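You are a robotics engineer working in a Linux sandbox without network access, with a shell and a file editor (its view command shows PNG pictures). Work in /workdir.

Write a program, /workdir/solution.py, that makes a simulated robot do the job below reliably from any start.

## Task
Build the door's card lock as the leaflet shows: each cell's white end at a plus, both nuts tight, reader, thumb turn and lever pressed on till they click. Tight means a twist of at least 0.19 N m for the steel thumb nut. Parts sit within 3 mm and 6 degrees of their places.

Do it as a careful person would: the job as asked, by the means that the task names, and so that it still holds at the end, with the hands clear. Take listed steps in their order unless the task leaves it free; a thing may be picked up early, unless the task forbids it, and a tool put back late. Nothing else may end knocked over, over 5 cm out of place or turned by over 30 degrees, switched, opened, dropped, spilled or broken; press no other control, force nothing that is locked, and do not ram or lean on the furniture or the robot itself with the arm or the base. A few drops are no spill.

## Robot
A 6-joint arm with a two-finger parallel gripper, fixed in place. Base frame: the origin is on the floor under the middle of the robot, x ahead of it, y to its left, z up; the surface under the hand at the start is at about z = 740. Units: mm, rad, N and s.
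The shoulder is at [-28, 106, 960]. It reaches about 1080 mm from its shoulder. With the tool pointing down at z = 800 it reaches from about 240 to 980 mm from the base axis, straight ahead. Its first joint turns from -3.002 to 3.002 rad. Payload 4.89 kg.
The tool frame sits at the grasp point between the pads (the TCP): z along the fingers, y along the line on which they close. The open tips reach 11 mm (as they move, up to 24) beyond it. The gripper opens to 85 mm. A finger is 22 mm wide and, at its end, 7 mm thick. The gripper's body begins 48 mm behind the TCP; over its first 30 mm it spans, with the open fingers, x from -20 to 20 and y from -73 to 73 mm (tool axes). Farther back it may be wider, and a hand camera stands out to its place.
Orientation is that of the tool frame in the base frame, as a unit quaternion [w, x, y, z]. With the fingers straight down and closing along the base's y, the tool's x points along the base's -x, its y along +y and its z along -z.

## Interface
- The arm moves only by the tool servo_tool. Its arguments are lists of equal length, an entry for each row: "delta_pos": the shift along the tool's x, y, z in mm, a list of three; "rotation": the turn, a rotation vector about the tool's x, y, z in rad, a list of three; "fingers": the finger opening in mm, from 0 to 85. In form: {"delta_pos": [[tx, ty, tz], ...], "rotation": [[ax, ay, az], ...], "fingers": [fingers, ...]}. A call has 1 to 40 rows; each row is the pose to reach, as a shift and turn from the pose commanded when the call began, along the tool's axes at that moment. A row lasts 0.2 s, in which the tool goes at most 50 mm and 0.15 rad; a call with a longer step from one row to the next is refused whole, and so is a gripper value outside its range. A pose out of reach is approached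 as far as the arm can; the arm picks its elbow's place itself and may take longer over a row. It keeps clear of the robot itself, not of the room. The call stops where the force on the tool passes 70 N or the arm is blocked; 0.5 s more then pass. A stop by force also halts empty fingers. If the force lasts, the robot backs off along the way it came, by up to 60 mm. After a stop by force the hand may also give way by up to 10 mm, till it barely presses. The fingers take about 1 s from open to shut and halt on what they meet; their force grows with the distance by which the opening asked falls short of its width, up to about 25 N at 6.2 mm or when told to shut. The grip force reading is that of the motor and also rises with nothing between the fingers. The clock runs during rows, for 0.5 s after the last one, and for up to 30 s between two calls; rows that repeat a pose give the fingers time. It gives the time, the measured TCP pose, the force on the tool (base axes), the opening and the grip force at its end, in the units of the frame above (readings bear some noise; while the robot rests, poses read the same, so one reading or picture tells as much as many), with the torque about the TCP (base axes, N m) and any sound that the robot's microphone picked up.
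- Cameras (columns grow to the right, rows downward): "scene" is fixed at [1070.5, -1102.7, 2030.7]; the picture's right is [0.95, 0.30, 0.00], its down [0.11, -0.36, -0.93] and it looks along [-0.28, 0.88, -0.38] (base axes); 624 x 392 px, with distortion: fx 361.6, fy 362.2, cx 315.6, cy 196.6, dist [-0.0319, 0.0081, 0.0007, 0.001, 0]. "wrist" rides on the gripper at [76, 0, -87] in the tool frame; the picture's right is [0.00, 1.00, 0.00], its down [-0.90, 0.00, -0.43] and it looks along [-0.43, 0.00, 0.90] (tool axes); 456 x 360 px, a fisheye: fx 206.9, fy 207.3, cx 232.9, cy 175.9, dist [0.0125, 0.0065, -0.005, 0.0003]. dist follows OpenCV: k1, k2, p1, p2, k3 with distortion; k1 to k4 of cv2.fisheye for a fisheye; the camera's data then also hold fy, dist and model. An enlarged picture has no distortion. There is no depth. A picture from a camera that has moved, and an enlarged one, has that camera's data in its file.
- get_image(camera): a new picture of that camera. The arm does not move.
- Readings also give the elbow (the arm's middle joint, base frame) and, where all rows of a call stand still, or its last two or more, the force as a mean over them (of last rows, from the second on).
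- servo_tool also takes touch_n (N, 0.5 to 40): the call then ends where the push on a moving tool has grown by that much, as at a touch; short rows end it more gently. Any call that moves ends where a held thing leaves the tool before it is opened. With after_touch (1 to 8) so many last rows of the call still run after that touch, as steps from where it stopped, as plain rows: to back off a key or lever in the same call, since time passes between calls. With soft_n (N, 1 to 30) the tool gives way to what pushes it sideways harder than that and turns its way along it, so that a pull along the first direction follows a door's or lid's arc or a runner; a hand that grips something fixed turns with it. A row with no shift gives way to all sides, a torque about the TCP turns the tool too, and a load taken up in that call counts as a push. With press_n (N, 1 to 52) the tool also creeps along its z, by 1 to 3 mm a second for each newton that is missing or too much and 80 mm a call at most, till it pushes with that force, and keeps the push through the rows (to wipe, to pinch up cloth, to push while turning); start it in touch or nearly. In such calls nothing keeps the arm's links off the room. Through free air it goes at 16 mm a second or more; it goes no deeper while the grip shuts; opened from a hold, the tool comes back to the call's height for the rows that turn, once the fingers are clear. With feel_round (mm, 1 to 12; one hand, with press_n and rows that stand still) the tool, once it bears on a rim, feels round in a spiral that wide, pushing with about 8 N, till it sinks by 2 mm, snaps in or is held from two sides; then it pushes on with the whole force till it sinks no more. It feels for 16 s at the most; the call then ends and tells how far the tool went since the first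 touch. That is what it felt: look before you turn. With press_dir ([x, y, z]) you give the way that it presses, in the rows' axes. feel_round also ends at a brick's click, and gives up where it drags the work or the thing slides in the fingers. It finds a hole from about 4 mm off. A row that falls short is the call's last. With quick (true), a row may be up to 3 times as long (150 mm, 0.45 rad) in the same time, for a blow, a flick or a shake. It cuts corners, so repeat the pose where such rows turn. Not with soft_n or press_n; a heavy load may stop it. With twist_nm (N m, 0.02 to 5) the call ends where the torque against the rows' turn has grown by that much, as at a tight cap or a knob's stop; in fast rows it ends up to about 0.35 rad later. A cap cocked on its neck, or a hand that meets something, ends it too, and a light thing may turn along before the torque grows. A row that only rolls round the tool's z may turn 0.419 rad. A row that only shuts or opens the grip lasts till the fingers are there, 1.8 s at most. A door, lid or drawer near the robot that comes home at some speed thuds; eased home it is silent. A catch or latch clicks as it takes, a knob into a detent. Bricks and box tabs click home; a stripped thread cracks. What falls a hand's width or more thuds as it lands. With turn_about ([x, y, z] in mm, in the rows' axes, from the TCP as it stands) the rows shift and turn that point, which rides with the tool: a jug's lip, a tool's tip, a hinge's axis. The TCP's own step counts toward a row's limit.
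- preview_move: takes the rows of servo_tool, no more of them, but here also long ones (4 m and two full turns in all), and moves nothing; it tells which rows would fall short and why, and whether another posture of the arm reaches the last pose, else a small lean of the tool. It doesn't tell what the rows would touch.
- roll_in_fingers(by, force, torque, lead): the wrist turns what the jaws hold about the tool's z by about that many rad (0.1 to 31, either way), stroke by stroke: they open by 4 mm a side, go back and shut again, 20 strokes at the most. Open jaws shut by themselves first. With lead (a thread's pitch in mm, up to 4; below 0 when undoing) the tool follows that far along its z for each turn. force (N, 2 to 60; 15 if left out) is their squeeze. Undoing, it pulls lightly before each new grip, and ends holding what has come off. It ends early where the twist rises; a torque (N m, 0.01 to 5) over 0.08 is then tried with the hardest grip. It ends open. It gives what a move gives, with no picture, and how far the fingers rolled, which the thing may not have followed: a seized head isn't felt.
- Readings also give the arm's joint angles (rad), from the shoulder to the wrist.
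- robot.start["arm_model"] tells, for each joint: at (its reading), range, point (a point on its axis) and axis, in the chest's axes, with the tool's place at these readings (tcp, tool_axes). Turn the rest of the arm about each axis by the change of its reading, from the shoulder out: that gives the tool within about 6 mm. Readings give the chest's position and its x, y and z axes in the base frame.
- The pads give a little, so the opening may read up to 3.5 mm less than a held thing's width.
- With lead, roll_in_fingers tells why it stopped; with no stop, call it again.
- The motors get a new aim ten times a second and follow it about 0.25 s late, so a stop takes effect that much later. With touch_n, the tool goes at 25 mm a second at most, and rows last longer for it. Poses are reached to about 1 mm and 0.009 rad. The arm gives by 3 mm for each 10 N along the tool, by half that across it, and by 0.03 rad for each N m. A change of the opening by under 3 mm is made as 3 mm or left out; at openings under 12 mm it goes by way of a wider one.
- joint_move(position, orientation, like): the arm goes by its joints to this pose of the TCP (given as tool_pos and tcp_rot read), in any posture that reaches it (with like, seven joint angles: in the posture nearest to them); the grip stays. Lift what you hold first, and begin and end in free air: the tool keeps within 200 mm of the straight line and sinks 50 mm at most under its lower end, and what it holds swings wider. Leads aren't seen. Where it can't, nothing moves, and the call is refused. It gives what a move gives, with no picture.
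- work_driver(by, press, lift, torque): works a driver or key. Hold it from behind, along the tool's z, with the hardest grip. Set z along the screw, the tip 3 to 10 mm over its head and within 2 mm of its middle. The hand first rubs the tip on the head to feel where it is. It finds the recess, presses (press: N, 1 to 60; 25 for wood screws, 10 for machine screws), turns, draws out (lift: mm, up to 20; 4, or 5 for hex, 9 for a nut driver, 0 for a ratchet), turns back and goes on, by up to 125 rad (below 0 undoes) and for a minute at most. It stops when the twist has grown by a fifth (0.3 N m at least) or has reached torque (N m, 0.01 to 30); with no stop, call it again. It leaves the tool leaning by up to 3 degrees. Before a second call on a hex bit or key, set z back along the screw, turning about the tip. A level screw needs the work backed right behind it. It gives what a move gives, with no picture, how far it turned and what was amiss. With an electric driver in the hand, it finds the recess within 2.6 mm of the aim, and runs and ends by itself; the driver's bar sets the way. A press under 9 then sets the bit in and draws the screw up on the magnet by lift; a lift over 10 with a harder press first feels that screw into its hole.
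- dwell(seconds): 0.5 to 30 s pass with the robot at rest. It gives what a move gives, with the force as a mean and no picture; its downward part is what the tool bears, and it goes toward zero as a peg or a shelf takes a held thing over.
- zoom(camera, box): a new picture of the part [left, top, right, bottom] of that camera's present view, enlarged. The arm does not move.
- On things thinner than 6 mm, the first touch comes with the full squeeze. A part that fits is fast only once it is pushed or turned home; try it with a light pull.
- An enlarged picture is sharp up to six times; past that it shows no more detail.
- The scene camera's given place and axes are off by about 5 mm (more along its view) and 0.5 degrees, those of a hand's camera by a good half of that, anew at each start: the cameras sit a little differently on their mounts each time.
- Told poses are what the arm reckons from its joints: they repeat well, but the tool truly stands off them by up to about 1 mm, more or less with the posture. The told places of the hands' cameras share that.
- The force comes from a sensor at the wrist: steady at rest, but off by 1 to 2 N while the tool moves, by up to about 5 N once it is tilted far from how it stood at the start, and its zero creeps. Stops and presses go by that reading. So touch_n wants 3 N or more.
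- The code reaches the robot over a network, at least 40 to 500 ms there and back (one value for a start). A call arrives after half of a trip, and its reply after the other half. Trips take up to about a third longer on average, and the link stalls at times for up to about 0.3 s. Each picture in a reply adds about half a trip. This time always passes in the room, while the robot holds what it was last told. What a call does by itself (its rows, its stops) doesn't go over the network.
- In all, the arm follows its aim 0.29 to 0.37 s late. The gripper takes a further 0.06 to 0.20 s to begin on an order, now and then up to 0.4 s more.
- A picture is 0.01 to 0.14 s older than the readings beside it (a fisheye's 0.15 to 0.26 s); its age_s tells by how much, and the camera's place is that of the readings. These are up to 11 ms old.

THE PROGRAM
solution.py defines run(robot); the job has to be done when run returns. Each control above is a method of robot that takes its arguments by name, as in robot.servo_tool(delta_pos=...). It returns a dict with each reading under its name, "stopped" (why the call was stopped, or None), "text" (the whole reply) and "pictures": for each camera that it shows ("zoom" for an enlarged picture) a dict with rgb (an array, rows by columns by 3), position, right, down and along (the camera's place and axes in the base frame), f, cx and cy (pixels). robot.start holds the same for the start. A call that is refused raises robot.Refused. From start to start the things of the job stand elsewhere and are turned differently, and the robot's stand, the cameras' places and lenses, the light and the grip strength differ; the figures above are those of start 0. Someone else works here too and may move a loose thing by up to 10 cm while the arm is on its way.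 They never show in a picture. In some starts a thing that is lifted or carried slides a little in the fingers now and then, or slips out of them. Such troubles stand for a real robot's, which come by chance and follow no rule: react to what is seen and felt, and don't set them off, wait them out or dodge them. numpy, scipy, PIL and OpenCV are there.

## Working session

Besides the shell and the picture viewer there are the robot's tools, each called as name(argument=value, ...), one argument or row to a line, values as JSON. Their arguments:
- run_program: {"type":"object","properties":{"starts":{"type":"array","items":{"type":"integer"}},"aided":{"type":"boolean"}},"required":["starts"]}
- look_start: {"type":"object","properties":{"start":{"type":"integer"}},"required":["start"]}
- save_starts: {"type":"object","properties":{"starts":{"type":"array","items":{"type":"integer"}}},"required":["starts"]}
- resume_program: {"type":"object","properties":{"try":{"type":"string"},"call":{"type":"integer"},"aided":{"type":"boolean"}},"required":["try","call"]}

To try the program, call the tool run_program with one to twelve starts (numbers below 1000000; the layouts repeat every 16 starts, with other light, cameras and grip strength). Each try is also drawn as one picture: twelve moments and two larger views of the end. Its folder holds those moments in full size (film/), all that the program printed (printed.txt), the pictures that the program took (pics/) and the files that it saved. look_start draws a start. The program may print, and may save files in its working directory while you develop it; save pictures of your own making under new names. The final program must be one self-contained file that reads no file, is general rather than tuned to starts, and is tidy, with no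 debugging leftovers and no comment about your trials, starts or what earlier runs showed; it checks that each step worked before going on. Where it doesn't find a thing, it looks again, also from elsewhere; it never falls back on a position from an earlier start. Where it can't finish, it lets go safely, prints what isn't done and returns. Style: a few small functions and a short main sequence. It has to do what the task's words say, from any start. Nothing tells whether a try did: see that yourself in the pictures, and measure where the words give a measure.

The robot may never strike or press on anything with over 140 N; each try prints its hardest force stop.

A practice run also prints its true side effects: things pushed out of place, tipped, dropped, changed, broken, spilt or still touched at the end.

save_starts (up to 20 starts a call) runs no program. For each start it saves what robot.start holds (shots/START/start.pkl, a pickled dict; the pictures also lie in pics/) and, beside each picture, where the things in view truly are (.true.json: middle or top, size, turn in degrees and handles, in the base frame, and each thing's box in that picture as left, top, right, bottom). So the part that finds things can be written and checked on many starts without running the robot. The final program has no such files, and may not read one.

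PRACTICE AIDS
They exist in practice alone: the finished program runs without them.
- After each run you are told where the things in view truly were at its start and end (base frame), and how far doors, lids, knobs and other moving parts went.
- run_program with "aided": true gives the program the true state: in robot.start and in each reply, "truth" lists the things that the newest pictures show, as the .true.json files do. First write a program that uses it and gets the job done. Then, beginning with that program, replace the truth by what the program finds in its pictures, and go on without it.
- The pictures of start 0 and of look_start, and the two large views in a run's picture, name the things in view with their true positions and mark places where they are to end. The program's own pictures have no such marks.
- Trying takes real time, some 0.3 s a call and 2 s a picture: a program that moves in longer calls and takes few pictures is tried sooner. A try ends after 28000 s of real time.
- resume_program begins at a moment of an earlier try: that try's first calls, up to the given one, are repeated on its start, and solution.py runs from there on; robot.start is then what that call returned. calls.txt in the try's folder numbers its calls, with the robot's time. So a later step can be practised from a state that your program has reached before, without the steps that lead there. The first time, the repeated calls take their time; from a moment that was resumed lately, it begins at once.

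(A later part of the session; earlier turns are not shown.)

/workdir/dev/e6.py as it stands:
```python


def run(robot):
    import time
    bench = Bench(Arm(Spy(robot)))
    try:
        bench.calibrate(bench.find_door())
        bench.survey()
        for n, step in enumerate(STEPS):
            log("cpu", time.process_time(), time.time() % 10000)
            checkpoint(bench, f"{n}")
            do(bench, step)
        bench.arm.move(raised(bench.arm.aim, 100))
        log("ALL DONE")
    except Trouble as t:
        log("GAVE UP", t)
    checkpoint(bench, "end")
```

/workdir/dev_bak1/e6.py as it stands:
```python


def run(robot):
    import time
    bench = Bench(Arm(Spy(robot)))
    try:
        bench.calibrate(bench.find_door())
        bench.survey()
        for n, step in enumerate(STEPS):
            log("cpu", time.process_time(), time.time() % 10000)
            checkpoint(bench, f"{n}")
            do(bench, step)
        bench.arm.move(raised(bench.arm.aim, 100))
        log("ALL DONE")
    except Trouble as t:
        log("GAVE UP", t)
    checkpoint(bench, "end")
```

```bash
cd /workdir && ls && wc -l dev/p*.py dev/e6.py && cat dev/p1.py
```

```text
dev
dev_bak1
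pics
runs
shots
solution.py
start0
tab.py
  425 dev/p1.py
   81 dev/p2.py
  139 dev/p3.py
  285 dev/p4.py
  248 dev/p5.py
  143 dev/p6.py
   59 dev/p9.py
   17 dev/e6.py
 1397 total
"""Builds the door's card lock as the leaflet shows.

Every part is a small 3D model that is found and fitted in the hand camera's pictures.
Poses are 4 x 4 matrices in the base frame; lengths are in mm, angles in rad.
"""
from dataclasses import dataclass, field
from functools import lru_cache
from itertools import combinations, product

import cv2
import numpy as np
from numpy.linalg import inv, norm
from scipy.spatial.transform import Rotation

PI = np.pi
UP = np.array([0.0, 0.0, 1.0])
TABLE = 740.0
CHANCE = np.random.default_rng(0)


class Trouble(Exception):
    """A step did not work out."""


# ---------------------------------------------------------------- poses

def pose(x=0.0, y=0.0, z=0.0, turn=(0, 0, 0)):
    T = np.eye(4)
    T[:3, :3] = Rotation.from_rotvec(turn).as_matrix()
    T[:3, 3] = x, y, z
    return T


def spin(yaw):
    return pose(turn=(0, 0, yaw))


def apply(T, points):
    return np.asarray(points, float) @ T[:3, :3].T + T[:3, 3]


def turn_of(T):
    return Rotation.from_matrix(T[:3, :3]).as_rotvec()


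def heading(T):
    return np.arctan2(T[1, 0], T[0, 0])


def raised(T, height):
    return pose(z=height) @ T


def tipped(point, turn):
    """A turn about a point."""
    return pose(*point, turn) @ pose(*-np.asarray(point))


def lean_of(tool):
    return np.arccos(np.clip(-tool[2, 2], -1, 1))


def unit(v):
    return v / (norm(v, axis=-1, keepdims=True) + 1e-12)


def wrap(angle):
    return (angle + PI) % (2 * PI) - PI


DOWN = pose(turn=(0, PI, 0))


def tool_pose(point, yaw, lean=(0, 0, 0)):
    """The tool pointing down, its camera looking along yaw, then leant by a rotation vector."""
    return pose(*point, turn=lean) @ spin(yaw) @ DOWN


def yaw_and_lean(tool):
    axis = np.cross(-UP, tool[:3, 2])
    lean = unit(axis) * np.arctan2(norm(axis), -tool[2, 2])
    return turn_of(pose(turn=-lean) @ tool @ DOWN)[2], lean


# ---------------------------------------------------------------- shapes

@dataclass
class Shape:
    """Edge samples (point, tangent, the two faces' normals, is it only an outline) and convex solids."""
    edges: np.ndarray = field(default_factory=lambda: np.zeros((0, 13)))
    solids: list = field(default_factory=list)

    def __add__(self, other):
        return Shape(np.vstack([self.edges, other.edges]), self.solids + other.solids)

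    def moved(self, T):
        edges = self.edges.copy()
        edges[:, :12] = (edges[:, :12].reshape(-1, 3) @ T[:3, :3].T).reshape(-1, 12)
        edges[:, :3] += T[:3, 3]
        back = inv(T)
        return Shape(edges, [planes @ back for planes in self.solids])

    def bulk(self):
        return Shape(solids=self.solids)

    def spans(self, points, ways, margin):
        """For each solid, grown by a margin: where rays from the points enter and leave it."""
        for planes in self.solids:
            rate = ways @ planes[:, :3].T + 1e-9
            reach = (margin - points @ planes[:, :3].T - planes[:, 3]) / rate
            yield np.where(rate < 0, reach, 0).max(1), np.where(rate > 0, reach, 1e4).min(1)

    def hides(self, points, eye):
        """Which points a solid hides from the eye."""
        hidden = np.zeros(len(points), bool)
        for enter, leave in self.spans(points, eye - points, -0.15):
            hidden |= enter < np.minimum(leave, 1)
        return hidden

    def escape(self, points, way, margin=0):
        """How far each point has to go along a way till it is past all solids."""
        far = np.zeros(len(points))
        for enter, leave in self.spans(points, way, margin):
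            far = np.maximum(far, leave * (enter < leave))
        return far

    def seen_from(self, eye):
        ray = eye - self.edges[:, :3]
        a, b = (ray * self.edges[:, 6:9]).sum(1) > 0, (ray * self.edges[:, 9:12]).sum(1) > 0
        edges = self.edges[np.where(self.edges[:, 12] > 0, a ^ b, a | b)]
        return edges[~self.hides(edges[:, :3], eye)]

    def distance(self, points):
        """About how near the points come to the solids; below 0 inside."""
        return min([(points @ p[:, :3].T + p[:, 3]).max(1).min() for p in self.solids], default=1e3)


def outline(a, b, r=0, at=(0, 0), facets=12):
    """The corners, anticlockwise, of an a x b rectangle rounded by r."""
    r = min(r, a / 2, b / 2)
    arcs = []
    for k, sign in enumerate([(1, 1), (-1, 1), (-1, -1), (1, -1)]):
        t = (k + np.linspace(0, 1, facets + 1)) * PI / 2
        arcs.append(np.multiply(sign, [a / 2 - r, b / 2 - r]) + r * np.c_[np.cos(t), np.sin(t)])
    corners = np.vstack(arcs)
    return corners[norm(corners - np.roll(corners, 1, 0), axis=1) > 1e-6] + at


def edge_samples(starts, ends, faces1, faces2, step, outline_only=False):
    rows = []
    for a, b, n1, n2 in zip(*np.broadcast_arrays(starts, ends, faces1, faces2)):
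        count = max(1, round(norm(b - a) / step))
        points = a + ((np.arange(count) + 0.5) / count)[:, None] * (b - a)
        rows.append(np.c_[points, np.tile(np.r_[unit(b - a), n1, n2, outline_only], (count, 1))])
    return np.vstack(rows)


def body(a, b, r, z0, z1, chamfer=0, at=(0, 0), facets=12, step=1.0):
    """An upright prism on a rounded rectangle, with an optional chamfer round its top."""
    levels = [(z0, 0), (z1 - chamfer, 0)] + [(z1, chamfer)] * (chamfer > 0)
    rings = [np.insert(outline(a - 2 * inset, b - 2 * inset, r, at, facets), 2, z, 1) for z, inset in levels]
    walls = [unit(np.cross(np.roll(low, -1, 0) - low, high - low)) for low, high in zip(rings, rings[1:])]
    faces = [-UP] + walls + [UP]
    edges = [edge_samples(ring, np.roll(ring, -1, 0), below, above, step)
             for ring, below, above in zip(rings, faces, faces[1:])]
    edges.append(edge_samples(rings[0], rings[1], np.roll(walls[0], 1, 0), walls[0], step, r > 0))
    planes = [np.c_[wall, -(wall * ring).sum(1)] for wall, ring in zip(walls, rings)]
    return Shape(np.vstack(edges), [np.vstack(planes + [[0, 0, 1, -z1], [0, 0, -1, z0]])])


def rod(d, z0, z1, chamfer=0, at=(0, 0), facets=12):
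    return body(d, d, d / 2, z0, z1, chamfer, at, facets)


def mark(a, b, r, z, at=(0, 0), step=0.7, facing=UP):
    """The rim of a hole or of a printed mark on a level face."""
    corners = np.insert(outline(a, b, r, at, 8), 2, z, 1)
    return Shape(edge_samples(corners, np.roll(corners, -1, 0), facing, facing, step))


def ring(d, z, at=(0, 0), facing=UP):
    return mark(d, d, d / 2, z, at, facing=facing)


def joined(shapes):
    return sum(shapes, Shape())


@dataclass(eq=False)
class Kind:
    """A kind of thing; its frame is under the middle of its foot."""
    name: str
    shape: Shape
    level: float              # height of the face by which it is searched
    patches: list             # (colour, outline) on that face
    symmetry: int             # ways round that count as the same
    grips: list = ()          # to fit it: (closing direction, width, height of the fingertips, shift to the side)
    pinches: list = ()        # to take it however it lies: (closing direction, width, point between the pads)
    lies: list = ()           # the turns that bring it to rest on another side
    reversible: bool = False  # upside down counts as the same
    stand: float = 0          # height of its foot over the table before it is fitted

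    def __post_init__(self):
        self.points = self.shape.edges[::3, :3]
        low, high = self.shape.edges[:, :3].min(0), self.shape.edges[:, :3].max(0)
        self.middle, self.height, self.radius = (low + high) / 2, high[2], norm(high - low) / 2


SLOTS = (-27, -9, 9, 27)
PLUS_SIDE = (1, -1, 1, -1)
STUDS, PINS = (-146, 146), ((-40, -19), (-16, 19))
HOLDER_AT, BOARD_AT, MOTOR_AT, LEVER_AT, TURN_AT = -92, -28, 12, 56, 106
X, Y, Z, BACK_Z = (0, 0, PI / 2), (0, 0, 0), (PI / 2, 0, 0), (-PI / 2, 0, 0)  # turns that bring y onto a closing direction
OVER, ON_X, ON_Y = (PI, 0, 0), (0, PI / 2, 0), (PI / 2, 0, 0)

DOOR = Kind("door", joined(
    [body(316, 59, 0, -10, 0, step=2), body(350, 110, 0, -50, -10, step=3),
     mark(77.2, 55.6, 0, 0, (HOLDER_AT, 0), 2), mark(25.2, 41.2, 0, 0, (MOTOR_AT, 0), 1.5),
     mark(8.6, 8.6, 0, 0, (LEVER_AT, 0)), mark(6.6, 6.6, 0, 0, (TURN_AT, 0)), body(22, 156, 0, -50, -42).bulk()]
    + [rod(8, 0, 3.2, 0, at, 4) + rod(4, 3.2, 11.2, 0.8, at, 3) for at in PINS]
    + [rod(10, 0, 16, 0, (u, 0), 4) + rod(6, 16, 32, 1, (u, 0), 4) for u in STUDS]),
    0, [("grey", outline(316, 59))], 1, stand=50)
LONG = Kind("long spindle", body(8, 8, 0, 0, 75, 1.2), 75, [("grey", outline(7, 7))], 4,
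            [(X, 8, 34, 0)], [(X, 8, (0, 0, z)) for z in (48, 58)] + [(a, 75, (0, 0, 37.5)) for a in (Z, BACK_Z)], [ON_X], True, 6)
SHORT = Kind("short spindle", body(6, 6, 0, 0, 62, 1), 62, [("yellow", outline(6, 6))], 4,
             [(X, 6, 34, 0)], [(X, 6, (0, 0, z)) for z in (44, 52)] + [(a, 62, (0, 0, 31)) for a in (Z, BACK_Z)], [ON_X], True, 6)
MOTOR = Kind("clutch motor", body(24, 40, 1, 0, 18, facets=2) + body(14, 24, 0.6, 18, 20, facets=1),
             18, [("grey", outline(24, 40))], 2, [(Y, 40, 9, 0), (X, 24, 9, 0)],
             [(Y, 40, (0, 0, 10))] + [(X, 24, (0, y, 10)) for y in (0, 10, -10)], [OVER, ON_X, ON_Y])
CASSETTE = Kind("spring cassette", rod(42, 0, 12, 0.5) + mark(9, 9, 0, 12, step=0.4) + mark(9, 9, 0, 0, step=0.4, facing=-UP),
                12, [("yellow", outline(42, 42, 21))], 4, [((0, 0, a), 42, 2, 0) for a in (0, 0.4, -0.4, PI / 4)],
                [((0, 0, k * PI / 8), 42, (0, 0, 6)) for k in range(4)], [ON_X], True)
HOLDER = Kind("cell holder", joined(
    [Shape(body(76, 54.4, 0, 0, 10).edges), body(76, 54.4, 0, 0, 2.5).bulk()]
    + [mark(15.2, 51.6, 0, 10, (u, 0), 2) for u in SLOTS]
    + [body(2.8, 54.4, 0, 0, 10, at=(u, 0)).bulk() for u in (-36.6, -18, 0, 18, 36.6)]
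    + [body(76, 1.4, 0, 0, 10, at=(0, v)).bulk() for v in (-26.5, 26.5)]
    + [mark(9, 1.9, 0, 3.3, (u, 18 * side)) for u in SLOTS for side in (1, -1)]
    + [mark(1.9, 9, 0, 3.3, (u, 18 * side)) for u, side in zip(SLOTS, PLUS_SIDE)]),
    10, [("grey", outline(76, 54.4))], 2, [(Y, 54.4, 4, 0)],
    [(Y, 54.4, (x, 0, 5.5)) for x in (0, 22, -22)] + [(X, 76, (0, y, 5.5)) for y in (0, 14, -14)], [OVER, ON_X, ON_Y])
BOARD = Kind("circuit board", joined(
    [body(40, 52, 0, 0, 1.6), body(16, 19.8, 0, 1.6, 11.6)]
    + [ring(5.2, 1.6, (12 * s, 19 * s)) + ring(5.2, 0, (12 * s, 19 * s), -UP)
       + body(10, 7, 0, 1.6, 3.1, at=(11 * s, -18.5 * s)) for s in (1, -1)]),
    1.6, [("green", outline(40, 52))], 2, [(X, 16, 3.8, 0)],
    [(X, 16, (0, 0, 7)), (Y, 19.8, (0, 0, 7)), (Y, 52, (0, 0, 1))] + [(X, 40, (0, y, 1)) for y in (0, 12, -12)], [OVER])
CELL = Kind("cell", (rod(14.1, -25.1, 12.35) + rod(14.1, 12.35, 23.3) + rod(5, 23.3, 25.1, facets=3)).moved(pose(z=7, turn=ON_X)),
            7, [("green", outline(37.6, 14, at=(-6.2, 0))), ("grey", outline(11, 14, at=(18, 0)))], 1,
            [(X, 50.2, 5, s) for s in (0, 3, -3, 6.5, -6.5)],
            [(X, 50.2, (0, 0, 7))] + [(Y, 14, (x, 0, 6)) for x in (0, 12, -12)])
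COVER = Kind("lock cover", joined(
    [body(324.2, 66, 0, 0, 29, step=2), mark(67.7, 45.7, 3, 29, (HOLDER_AT, 0), 1.5),
     ring(13.5, 29, (LEVER_AT, 0)), ring(10.6, 29, (TURN_AT, 0))] + [ring(6.8, 29, (u, 0)) for u in STUDS]),
    29, [("grey", outline(324, 66))], 1, [(Y, 66, 6, 0)], [(Y, 66, (0, 0, z)) for z in (12, 20)])
NUT = Kind("thumb nut", rod(27, 4, 14, facets=3) + rod(16, 0, 4, facets=6) + ring(6.5, 14) + ring(6.5, 0, facing=-UP),
           14, [("grey", outline(27, 27, 13.5))], 12, [((0, 0, PI / 12), 26.5, 4, 0)], [((0, 0, PI / 12), 26.5, (0, 0, 9))], [OVER, ON_X])
BUSH = Kind("nylon bush", rod(32, 0, 8) + ring(12.4, 8) + ring(12.4, 0, facing=-UP), 8, [("grey", outline(32, 32, 16))], 12,
            [(X, 32, 1.8, 0)], [(X, 32, (0, 0, 4.6))], [ON_X], True)
READER = Kind("card reader", joined(
    [body(78, 56, 6, 3, 14, 2, facets=4), body(67, 45, 3, 0, 3, facets=2)]
    + [ring(d + w, 14.3) for d in (10, 22, 34) for w in (-1.5, 1.5)]),
    14, [("grey", outline(78, 56, 6))], 2, [(Y, 56, 4.5, 0)],
    [(Y, 56, (x, 0, 7.5)) for x in (0, 20, -20)] + [(X, 78, (0, 0, 7.5))], [OVER, ON_X, ON_Y])
TURN = Kind("thumb turn", rod(24, 0, 14.3) + body(10, 32, 3, 14.3, 27.8, 1.5, facets=3) + mark(6.6, 6.6, 0, 0, facing=-UP),
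            21, [("grey", outline(24, 28, 12))], 2, [(X, 10, 16, 0)],
            [(X, 10, (0, 0, 21)), (Y, 32, (0, 0, 21)), (X, 24, (0, 0, 7))], [OVER, ON_X, ON_Y])
LEVER = Kind("lever", joined(
    [rod(24, 0, 43, 1), body(18, 117, 5.8, 28.3, 41.7, 3, at=(0, -55.5), facets=3), mark(8.6, 8.6, 0, 0, facing=-UP)]),
    42, [("grey", outline(17, 125, 6, (0, -51)))], 1, [(X, 24, 16, 0)],
    [(X, 24, (0, 0, 20)), (X, 24, (0, 0, 30)), (Y, 24, (0, 0, 8)), (X, 18, (0, -35, 35))],
    [OVER, ON_X, (0, -PI / 2, 0)], stand=30)
REST = Kind("cell rest", joined([body(136, 60, 0, 0, 3, step=2)] + [
    body(3, 8, 0, 3, 9, at=at).bulk() for at in product(range(-63, 64, 18), (-20, 20))]),
    3, [("grey", outline(136, 60))], 2)
RACK = Kind("spindle block", body(124, 60, 0, 0, 30, step=2) + body(16, 84, 0, 0, 55, at=(44, -70), step=2), 30, [], 1)
ON_RACK = {LONG: -45, SHORT: -2, LEVER: 44}
LEAFLET = Kind("leaflet", (body(420, 324, 0, -4, 0, at=(0, 162), step=6) + body(420, 324, 0, -150, 0, at=(0, 162)).bulk())
               .moved(pose(z=3, turn=(0.95, 0, 0))), 3, [("grey", outline(420, 30, at=(0, 15)))], 1)
NEIGHBOURS = Kind("neighbours", body(300, 800, 0, 0, 30, at=(-615, 0), step=9) + body(300, 800, 0, 0, 200, at=(600, 0), step=9),
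                  0, [], 1)


@lru_cache
def lies_of(kind):
    """The ways in which a thing may lie, each as a kind of its own with the thing's pose in it."""
    lies = [(kind, np.eye(4))]
    for turn in kind.lies:
        T = pose(turn=turn) @ pose(*-kind.middle)
        T = raised(T, -apply(T, kind.points)[:, 2].min())
        shape = kind.shape.moved(T)
        hull = cv2.convexHull(np.float32(shape.edges[:, :2]))[:, 0]
        level = np.median(shape.seen_from(1e5 * UP)[:, 2])
        lies.append((Kind(kind.name, shape, level, [(kind.patches[0][0], hull)], 1 + kind.reversible), T))
    return lies


def plainest(kind, T):
    """Of the poses that mean the same for a thing, the most upright."""
    if kind is CELL:
        return T @ tipped(kind.middle, (-np.arctan2(T[2, 1], T[2, 2]), 0, 0))
    return T @ pose(z=kind.height, turn=OVER) if kind.reversible and T[2, 2] < 0 else T


# ---------------------------------------------------------------- pictures

class View:
    """One picture of the hand camera; `camera` is its pose, `cover` what hides things in it."""

    def __init__(self, picture, tool, camera, cover):
        self.lens, self.tool, self.camera, self.cover = picture, tool, camera, cover
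        self.rgb = np.asarray(picture["rgb"], np.float32)
        self.tones = cv2.GaussianBlur(12 * np.sqrt(self.rgb + 8), (0, 0), 0.8)
        self.new_edges, self.new_areas = np.ones((2, *self.rgb.shape[:2]), np.float32)
        self.grain = 0.2 + np.median(norm(self.tones[2:] - self.tones[:-2], axis=2)) / 2

    def pixels(self, local):
        return lens_pixels(self.lens, local)

    def shows(self, local, margin=4):
        uv = self.pixels(local)
        return (local[:, 2] > 10) & (uv > margin).all(1) & (uv < np.subtract(self.rgb.shape[1::-1], margin + 1)).all(1)

    def ignore(self, things):
        """Blanks out things that are known, so that they are not taken for others."""
        for thing in things:
            to_camera = inv(self.camera) @ thing.pose
            local = apply(to_camera, thing.kind.shape.seen_from(inv(to_camera)[:3, 3])[:, :3])
            local = local[local[:, 2] > 30]
            spots = np.int32(self.pixels(local).round())
            for spot, depth in zip(spots.tolist(), local[:, 2]):
                cv2.circle(self.new_edges, spot, round(1.8 * self.lens["f"] / depth), 0, -1)
            for mask in [self.new_areas] + [self.new_edges] * (thing.kind is LEAFLET) if len(spots) else []:
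                cv2.fillConvexPoly(mask, cv2.convexHull(spots), 0)

    def nearest_edges(self, local, tangents, reach):
        """For points in the camera's frame: the nearest edge's pixel, the normal and how clear the edge is."""
        uv = self.pixels(local)
        along = unit(self.pixels(local + 0.1 * tangents) - uv)
        across = along[:, ::-1] * [1, -1]
        steps = np.arange(-np.ceil(reach) - 2, np.ceil(reach) + 3)
        slopes = []
        for shift in (-2, 0, 2):
            spots = ((uv + shift * along)[:, None] + steps[:, None] * across[:, None]).astype(np.float32)
            profile = cv2.remap(self.tones, spots, None, cv2.INTER_LINEAR, borderMode=cv2.BORDER_REPLICATE)
            slopes.append((profile[:, 2:] - profile[:, :-2]) / 2)
        slope = np.maximum(norm(np.mean(slopes, 0), axis=2) - 0.5 * norm(slopes[0] - slopes[2], axis=2) / 2, 0)
        before, here, after, steps = slope[:, :-2], slope[:, 1:-1], slope[:, 2:], steps[2:-2]
        merit = np.sqrt(here) * ((here >= before) & (here >= after)) * np.exp(-(steps / reach) ** 2)
        best = np.arange(len(uv)), merit.argmax(1)
        a, b, c = before[best], here[best], after[best]
        offset = steps[best[1]] + np.clip(0.5 * (a - c) / np.minimum(a - 2 * b + c, -1e-6), -0.5, 0.5)
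        found = uv + offset[:, None] * across
        new = cv2.remap(self.new_edges, np.float32(found[None]), None, cv2.INTER_NEAREST)[0]
        return found, across, np.clip((b / self.grain - 1.2) / 2, 0, 1) * (merit[best] > 0) * new


def told_camera(picture):
    axes = np.c_[picture["right"], picture["down"], picture["along"]]
    return pose(*picture["position"], Rotation.from_matrix(axes).as_rotvec())


def lens_pixels(lens, local):
    flat = local[:, :2] / np.maximum(local[:, 2:], 1e-3)
    if lens.get("model") == "fisheye":
        radius = norm(local[:, :2], axis=1, keepdims=True)
        angle = np.arctan2(radius, local[:, 2:])
        flat = unit(local[:, :2]) * angle * np.polyval([*lens["dist"][::-1], 1], angle ** 2)
    return flat * [lens["f"], lens.get("fy", lens["f"])] + [lens["cx"] - 0.5, lens["cy"] - 0.5]


@dataclass(order=True)
class Fit:
    support: float                            # the share of the visible edges that were found
    worst: float                              # that share in the direction in which it is least
    pose: np.ndarray = field(compare=False)
    mount: np.ndarray = field(compare=False)  # the correction to the camera's mount


def fit(shape, guess, views, slack, reach=1.5, mount_slack=(0,) * 6):
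    """Moves a shape until its edges lie on those in the pictures.

    slack: how far off the guess may be along and about its own axes; reach: how far to look at first.
    With mount_slack the camera's mount is fitted too.
    """
    scale = np.r_[slack, mount_slack]
    x = np.zeros(12)

    def poses(x):
        d = x * scale
        return guess @ pose(*d[:3], d[3:6]), pose(*d[6:9], d[9:])

    def misses(x):
        T, mount = poses(x)
        return np.concatenate([((view.pixels(apply(inv(view.camera @ mount) @ T, points)) - found) * across).sum(1)
                               for view, points, found, across, _, _ in matches])

    for span in [reach * 0.7 ** k for k in range(12) if reach * 0.7 ** k > 0.5] + [0.5, 0.5]:
        T, mount = poses(x)
        matches = []
        for view in views:
            to_camera = inv(view.camera @ mount) @ T
            edges = shape.seen_from(inv(to_camera)[:3, 3])
            edges = edges[view.shows(apply(to_camera, edges[:, :3]))]
            edges = edges[~view.cover.hides(apply(T, edges[:, :3]), view.camera[:3, 3])]
            if len(edges):
                local = apply(to_camera, edges[:, :3])
                pixels = np.clip(span * view.lens["f"] / local[:, 2].mean(), 2, 40)
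                found = view.nearest_edges(local, edges[:, 3:6] @ to_camera[:3, :3].T, pixels)
                matches.append((view, edges[:, :3], *found, np.tile([pixels, 160 / len(edges)], (len(edges), 1))))
        if sum(len(match[1]) for match in matches) < 15:
            return Fit(0.0, 0.0, guess, np.eye(4))
        clear, (pixels, share) = (np.concatenate([match[k] for match in matches]).T for k in (4, 5))
        miss = misses(x)
        slopes = np.array([(misses(x + 1e-3 * e) - miss) / 1e-3 if s else 0 * miss
                           for e, s in zip(np.eye(12), scale)]).T
        step = np.zeros(12)
        for _ in range(6):
            weight = clear * share / pixels / (1 + (3 * (miss + slopes @ step) / pixels) ** 2) ** 1.5
            step = -np.linalg.solve(slopes.T @ (slopes * weight[:, None]) + np.eye(12), slopes.T @ (weight * miss) + x)
        x = x + step
    found = clear * (np.abs(miss + slopes @ step) < 0.6 * pixels)
    across = np.vstack([match[3] for match in matches])
    worst = np.linalg.eigvals(np.linalg.solve(across.T @ across + np.eye(2), across.T * found @ across)).real.min()
    return Fit(found.mean(), worst, *poses(x))
```

```bash
cd /workdir && cat dev/p2.py dev/p3.py
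```

```text
# ---------------------------------------------------------------- searching

def colour_maps(rgb, wood):
    """How grey, green and yellow each pixel is, beside the colour of the table's wood."""
    r, g, b = np.moveaxis(np.log(rgb + 12), 2, 0)
    warm, leafy = r - b - wood[0], g - r - wood[1]
    green = np.clip((leafy - 0.3) / 0.15, 0, 1) * np.clip((g - b - 0.08) / 0.08, 0, 1)
    return {"green": green, "grey": np.clip((-warm - 0.1) / 0.12, 0, 1) * (1 - green),
            "yellow": np.clip((g - b - wood[0] - wood[1] - 0.15) / 0.2, 0, 1)}


def wood_colour(views):
    logs = np.log(np.vstack([view.rgb[::4, ::4].reshape(-1, 3) for view in views]) + 12)
    tints = np.c_[logs[:, 0] - logs[:, 2], logs[:, 1] - logs[:, 0]]
    return np.median(tints[(tints[:, 0] > 0.2) & (logs[:, 1] > 4)], axis=0)


def plan_view(views, frame, size, grid, colours, wood):
    """Edge directions and colours on the plane of a frame, as the pictures show them together."""
    nx, ny = (np.array(size) / grid / 2).astype(int)
    points = np.stack([*np.meshgrid(np.arange(-nx, nx + 1), np.arange(-ny, ny + 1)), np.zeros((2 * ny + 1, 2 * nx + 1))], 2)
    points = apply(frame, grid * points.reshape(-1, 3))
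    total, weights = 0, 1e-3
    for view in views:
        local = apply(inv(view.camera), points)
        shown = view.shows(local).reshape(2 * ny + 1, -1)
        if not shown.any():
            continue
        coarser = grid * view.lens["f"] / np.median(local[shown.ravel(), 2])
        spots = np.clip(view.pixels(local), -9, 9999).reshape(*shown.shape, 2).astype(np.float32)
        rgb = cv2.remap(cv2.GaussianBlur(view.rgb, (0, 0), max(0.5, 0.4 * coarser)), spots, None,
                        cv2.INTER_LINEAR, borderMode=cv2.BORDER_REPLICATE)
        dy, dx = np.gradient(np.log(rgb + 20), axis=(0, 1))
        new_edges, new_areas = (cv2.remap(mask, spots, None, cv2.INTER_LINEAR) for mask in (view.new_edges, view.new_areas))
        gain = new_edges / ((dx * dx + dy * dy).sum(2) + 0.004)
        maps = colour_maps(rgb, wood)
        maps["grey"] *= new_areas
        layers = [gain * (dx * dx - dy * dy).sum(2), 2 * gain * (dx * dy).sum(2)] + [maps[c] for c in colours]
        weight = cv2.distanceTransform(shown.astype(np.uint8), cv2.DIST_L1, 3).clip(0, 40 / grid)[..., None]
        total, weights = total + weight * np.dstack(layers), weights + weight
    return np.float32(total / weights + np.zeros((2 * ny + 1, 2 * nx + 1, 2 + len(colours))))


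def template(kind, edges, yaw, grid, half):
    """What plan_view shows of a thing that is turned by yaw."""
    layers = np.zeros((2 * half + 1, 2 * half + 1, 2 + len(kind.patches)), np.float32)
    turn = spin(yaw)[:2, :2].T
    x, y = np.round(edges[:, :2] @ turn / grid + half).astype(int).T
    angle = 2 * (np.arctan2(edges[:, 4], edges[:, 3]) + yaw)
    np.add.at(layers[..., :2], (y, x), -0.5 * np.c_[np.cos(angle), np.sin(angle)] / len(edges))
    for k, (_, corners) in enumerate(kind.patches):
        inside = cv2.fillPoly(np.zeros(layers.shape[:2], np.uint8), [np.int32((corners @ turn / grid + half) * 16)], 1, shift=4)
        around = cv2.dilate(inside, np.ones((7, 7), np.uint8)) - inside
        layers[..., 2 + k] = 0.5 * (inside / inside.sum() - around / around.sum()) / len(kind.patches)
    return layers


def candidates(kind, views, frame, size, wood, count):
    """The likeliest poses of a thing that stands on the frame's plane, within size round its origin."""
    edges = kind.shape.seen_from(1e5 * UP)
    edges = edges[(np.abs(edges[:, 2] - kind.level) < 7.5) & (np.abs(edges[:, 5]) < 0.5)]
    radius = norm(edges[:, :2], axis=1).max()
    grid = np.clip(min(radius / 9, np.ptp(edges[:, :2], axis=0).min() / 4), 1, 6)
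    half = int(radius / grid) + 5
    plan = plan_view(views, frame @ pose(z=kind.level), np.add(size, 2 * half * grid), grid,
                     [colour for colour, _ in kind.patches], wood)
    span = 2 * PI / kind.symmetry
    yaws = np.linspace(0, span, int(span * radius / grid / 1.5) + 1, endpoint=False)
    best, best_yaw = -1, 0
    for yaw in yaws:
        score = cv2.matchTemplate(plan, template(kind, edges, yaw, grid, half), cv2.TM_CCORR)
        best, best_yaw = np.maximum(best, score), np.where(score > best, yaw, best_yaw)
    found = []
    for _ in range(count):
        row, column = np.unravel_index(best.argmax(), best.shape)
        x, y = (np.array([column, row]) - np.array(best.shape[::-1]) // 2) * grid
        found.append((float(best[row, column]), frame @ pose(x, y) @ spin(best_yaw[row, column])))
        cv2.circle(best, (int(column), int(row)), int(max(min(12, radius), radius / 3) / grid), -1, -1)
    return found


# ---------------------------------------------------------------- the arm

def tip_reach(opening):
    """How far the fingertips stand beyond the TCP."""
    return np.interp(opening, [0, 14, 24, 32, 42, 56, 66, 75, 85], [24.3, 24.6, 24.3, 23.6, 22.4, 19.9, 17.7, 14.9, 11.1])


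def hand_boxes(opening):
    """The fingers and the gripper's body as boxes (x size, y size, y middle, z from, z to) in the tool frame."""
    tip = tip_reach(opening)
    layers = [(22, 7.5, 0, 5), (22, 15, 5, 36), (30, 34, 36, 60)]
    knuckles = np.interp(opening, [0, 23, 50, 85], [126, 132, 136, 146])
    return [(wide, thick, side * (opening + thick) / 2, tip - top, tip - low)
            for wide, thick, low, top in layers for side in (1, -1)] + [(42, knuckles, 0, -78, -48)]


@lru_cache
def hand_points(opening, fine):
    """Points all over the fingers, the gripper, its camera and the wrist, in the tool frame."""
    boxes = [(0, *box, fine * (1 + k // 2)) for k, box in enumerate(hand_boxes(opening))]
    boxes += [(60, 80, 56, 0, -125, -66, 20), (0, 100, 100, 0, -250, -78, 30)]
    return np.vstack([list(product(*(np.linspace(low, high, int((high - low) / step) + 2) for low, high in
                                     ((x - a / 2, x + a / 2), (y - b / 2, y + b / 2), (z0, z1)))))
                      for x, a, b, y, z0, z1, step in boxes])


@lru_cache
def hand_shape(opening):
    return joined(body(a + 1, b + 1, 0, z0, z1 + 0.5, at=(0, y), step=99).bulk() for a, b, y, z0, z1 in hand_boxes(opening))


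class Arm:
    """Moves the tool to poses in the base frame and takes pictures."""
    AXIS, SHOULDER, SIDEWAYS, WRIST, TOOL, STRETCH, ROLL = np.array([60.0, 0, 0]), 960, 134, 100, 242, 806, 2.9

    def __init__(self, robot):
        self.robot, self.state, self.opening = robot, robot.start, 85.0
        self.lens = robot.start["pictures"]["wrist"]
        self.mount = inv(self.tool) @ told_camera(self.lens)
        self.mount_error, self.aim, self.clicks = np.eye(4), self.tool, 0

    @property
    def tool(self):
        return pose(*self.state["tool_pos"], Rotation.from_quat(np.roll(self.state["tcp_rot"], -1)).as_rotvec())

    def posture(self, tool):
        """The first joint's angle, the wrist's roll, and the middles of the wrist's first joint and the forearm's end."""
        wrist = tool[:3, 3] - self.TOOL * tool[:3, 2] - self.AXIS
        swing = np.arctan2(wrist[1], wrist[0]) - np.arcsin(self.SIDEWAYS / max(norm(wrist[:2]), self.SIDEWAYS))
        sideways = np.array([-np.sin(swing), np.cos(swing), 0])
        outward = unit(np.cross(tool[:3, 2], sideways))
        roll = np.arctan2(outward @ tool[:3, 1], -outward @ tool[:3, 0])
        return swing, roll, self.AXIS + wrist - self.WRIST * outward - np.outer([0, self.SIDEWAYS], sideways)

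    def reaches(self, tool):
        _, roll, joints = self.posture(tool)
        return abs(roll) < self.ROLL and 200 < norm(joints[1] - self.AXIS - self.SHOULDER * UP) < self.STRETCH

    def call(self, control, **arguments):
        """Runs a control that moves the robot; tells why it stopped, if it did."""
        try:
            self.state = getattr(self.robot, control)(**arguments)
        except self.robot.Refused as refusal:
            raise Trouble(f"a move was refused: {refusal}")
        self.aim = self.tool
        self.clicks += any(line.startswith("heard") and "snap" in line for line in self.state["text"].splitlines())
        return self.state["stopped"]

    def servo(self, poses, **options):
        """Runs rows through these poses. `aim` follows the commanded pose, which the tool reaches only roughly."""
        steps = [inv(self.aim) @ T for T in poses]
        stopped = self.call("servo_tool", delta_pos=[T[:3, 3].tolist() for T in steps],
                            rotation=[turn_of(T).tolist() for T in steps], fingers=[self.opening] * len(steps), **options)
        shift, turn = poses[-1][:3, 3] - self.tool[:3, 3], turn_of(poses[-1] @ inv(self.tool))
        log("      resid", shift, 1000 * turn, bool(self.state["stopped"]), options)
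        if "press_n" not in options:
            shift, turn = (np.where(np.abs(d) < 2 * most, d.clip(-most, most), 0) for d, most in ((shift, 0.7), (turn, 0.006)))
            self.aim = pose(*self.tool[:3, 3] + shift, turn_of(pose(turn=turn) @ self.tool))
        return stopped

    def line(self, start, goal, speed):
        """Poses from start to goal, easing in and out; the wrist rolls the way that keeps it off its stops."""
        (yaw0, lean0), (yaw1, lean1) = yaw_and_lean(start), yaw_and_lean(goal)
        (swing0, roll0, _), (swing1, roll1, _) = self.posture(start), self.posture(goal)
        rough = wrap(swing1 - swing0) - (roll1 - roll0)
        turn = rough + wrap(yaw1 - yaw0 - rough)
        shift = goal[:3, 3] - start[:3, 3]
        count = int(1.3 * max(norm(shift), 340 * (abs(turn) + norm(lean1 - lean0))) / speed) + 1
        times = np.arange(1, count + 1) / count
        return [tool_pose(start[:3, 3] + t * shift, yaw0 + t * turn, lean0 + t * (lean1 - lean0))
                for t in times - 0.25 * np.sin(2 * PI * times) / (2 * PI)]

    def move(self, *goals, speed=48):
        rows, start = [], self.aim
        for goal in goals:
            rows, start = rows + self.line(start, goal, speed), goal
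        while rows:
            count = 20 if len(rows) > 38 or norm(turn_of(inv(self.tool) @ rows[min(20, len(rows) - 1)])) > 1.2 else 38
            part, rows = rows[:count], rows[count:]
            if self.servo(part + part[-1:] * (1 if rows else 2)):
                raise Trouble(self.state["stopped"])

    def look(self, point=None, size=0):
        """A picture of `size` mm round a point, or of all that the hand camera sees."""
        mount = self.mount @ self.mount_error
        if point is None:
            picture = self.robot.get_image(camera="wrist")["pictures"]["wrist"]
        else:
            local = apply(inv(self.tool @ mount), [point])
            half = np.clip(self.lens["f"] * np.arctan(size / 2 / norm(local)), 20, 110)
            middle = np.clip(lens_pixels(self.lens, local)[0], half, np.subtract(self.lens["rgb"].shape[1::-1], half))
            picture = self.robot.zoom(camera="wrist", box=[*(middle - half).tolist(), *(middle + half).tolist()])["pictures"]["zoom"]
        tool = pose(*self.state["tool_pos"], turn_of(told_camera(picture) @ inv(self.mount)))
        return View(picture, tool, tool @ mount, hand_shape(round(self.state["grip_width"])).moved(tool))

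    def viewpoints(self, point, distance, yaw=None):
        """Poses from which the camera looks down on a point, the handiest first."""
        outward = unit((point - self.AXIS) * [1, 1, 0])
        wish = yaw_and_lean(self.tool)[0] if yaw is None else yaw
        ways = sorted(product(np.arange(0, 1.01, 0.1), np.arange(-PI, PI, PI / 8)), key=lambda c: 8 * c[0] + abs(c[1]))
        tools = [tool_pose(point, wish + turn, lean * np.cross(outward, UP)) @ pose(*-self.mount[:3, 3] - distance * UP)
                 for lean, turn in ways]
        tools = [tool for tool in tools if self.reaches(tool)]
        if not tools:
            raise Trouble("there is no place to look from")
        return tools

    def grip(self, opening):
        self.opening = float(opening)
        self.servo([self.aim] * 3)
        return self.state["grip_width"]

    def feel(self, shift, force, step=3.0):
        """Shifts the tool until it touches something; tells whether it did."""
        count = min(int(norm(shift) / step) + 1, 39)
        rows = [pose(*shift * (k + 1) / count) @ self.aim for k in range(count)]
        return bool(self.servo(rows + rows[-1:], touch_n=force))
```

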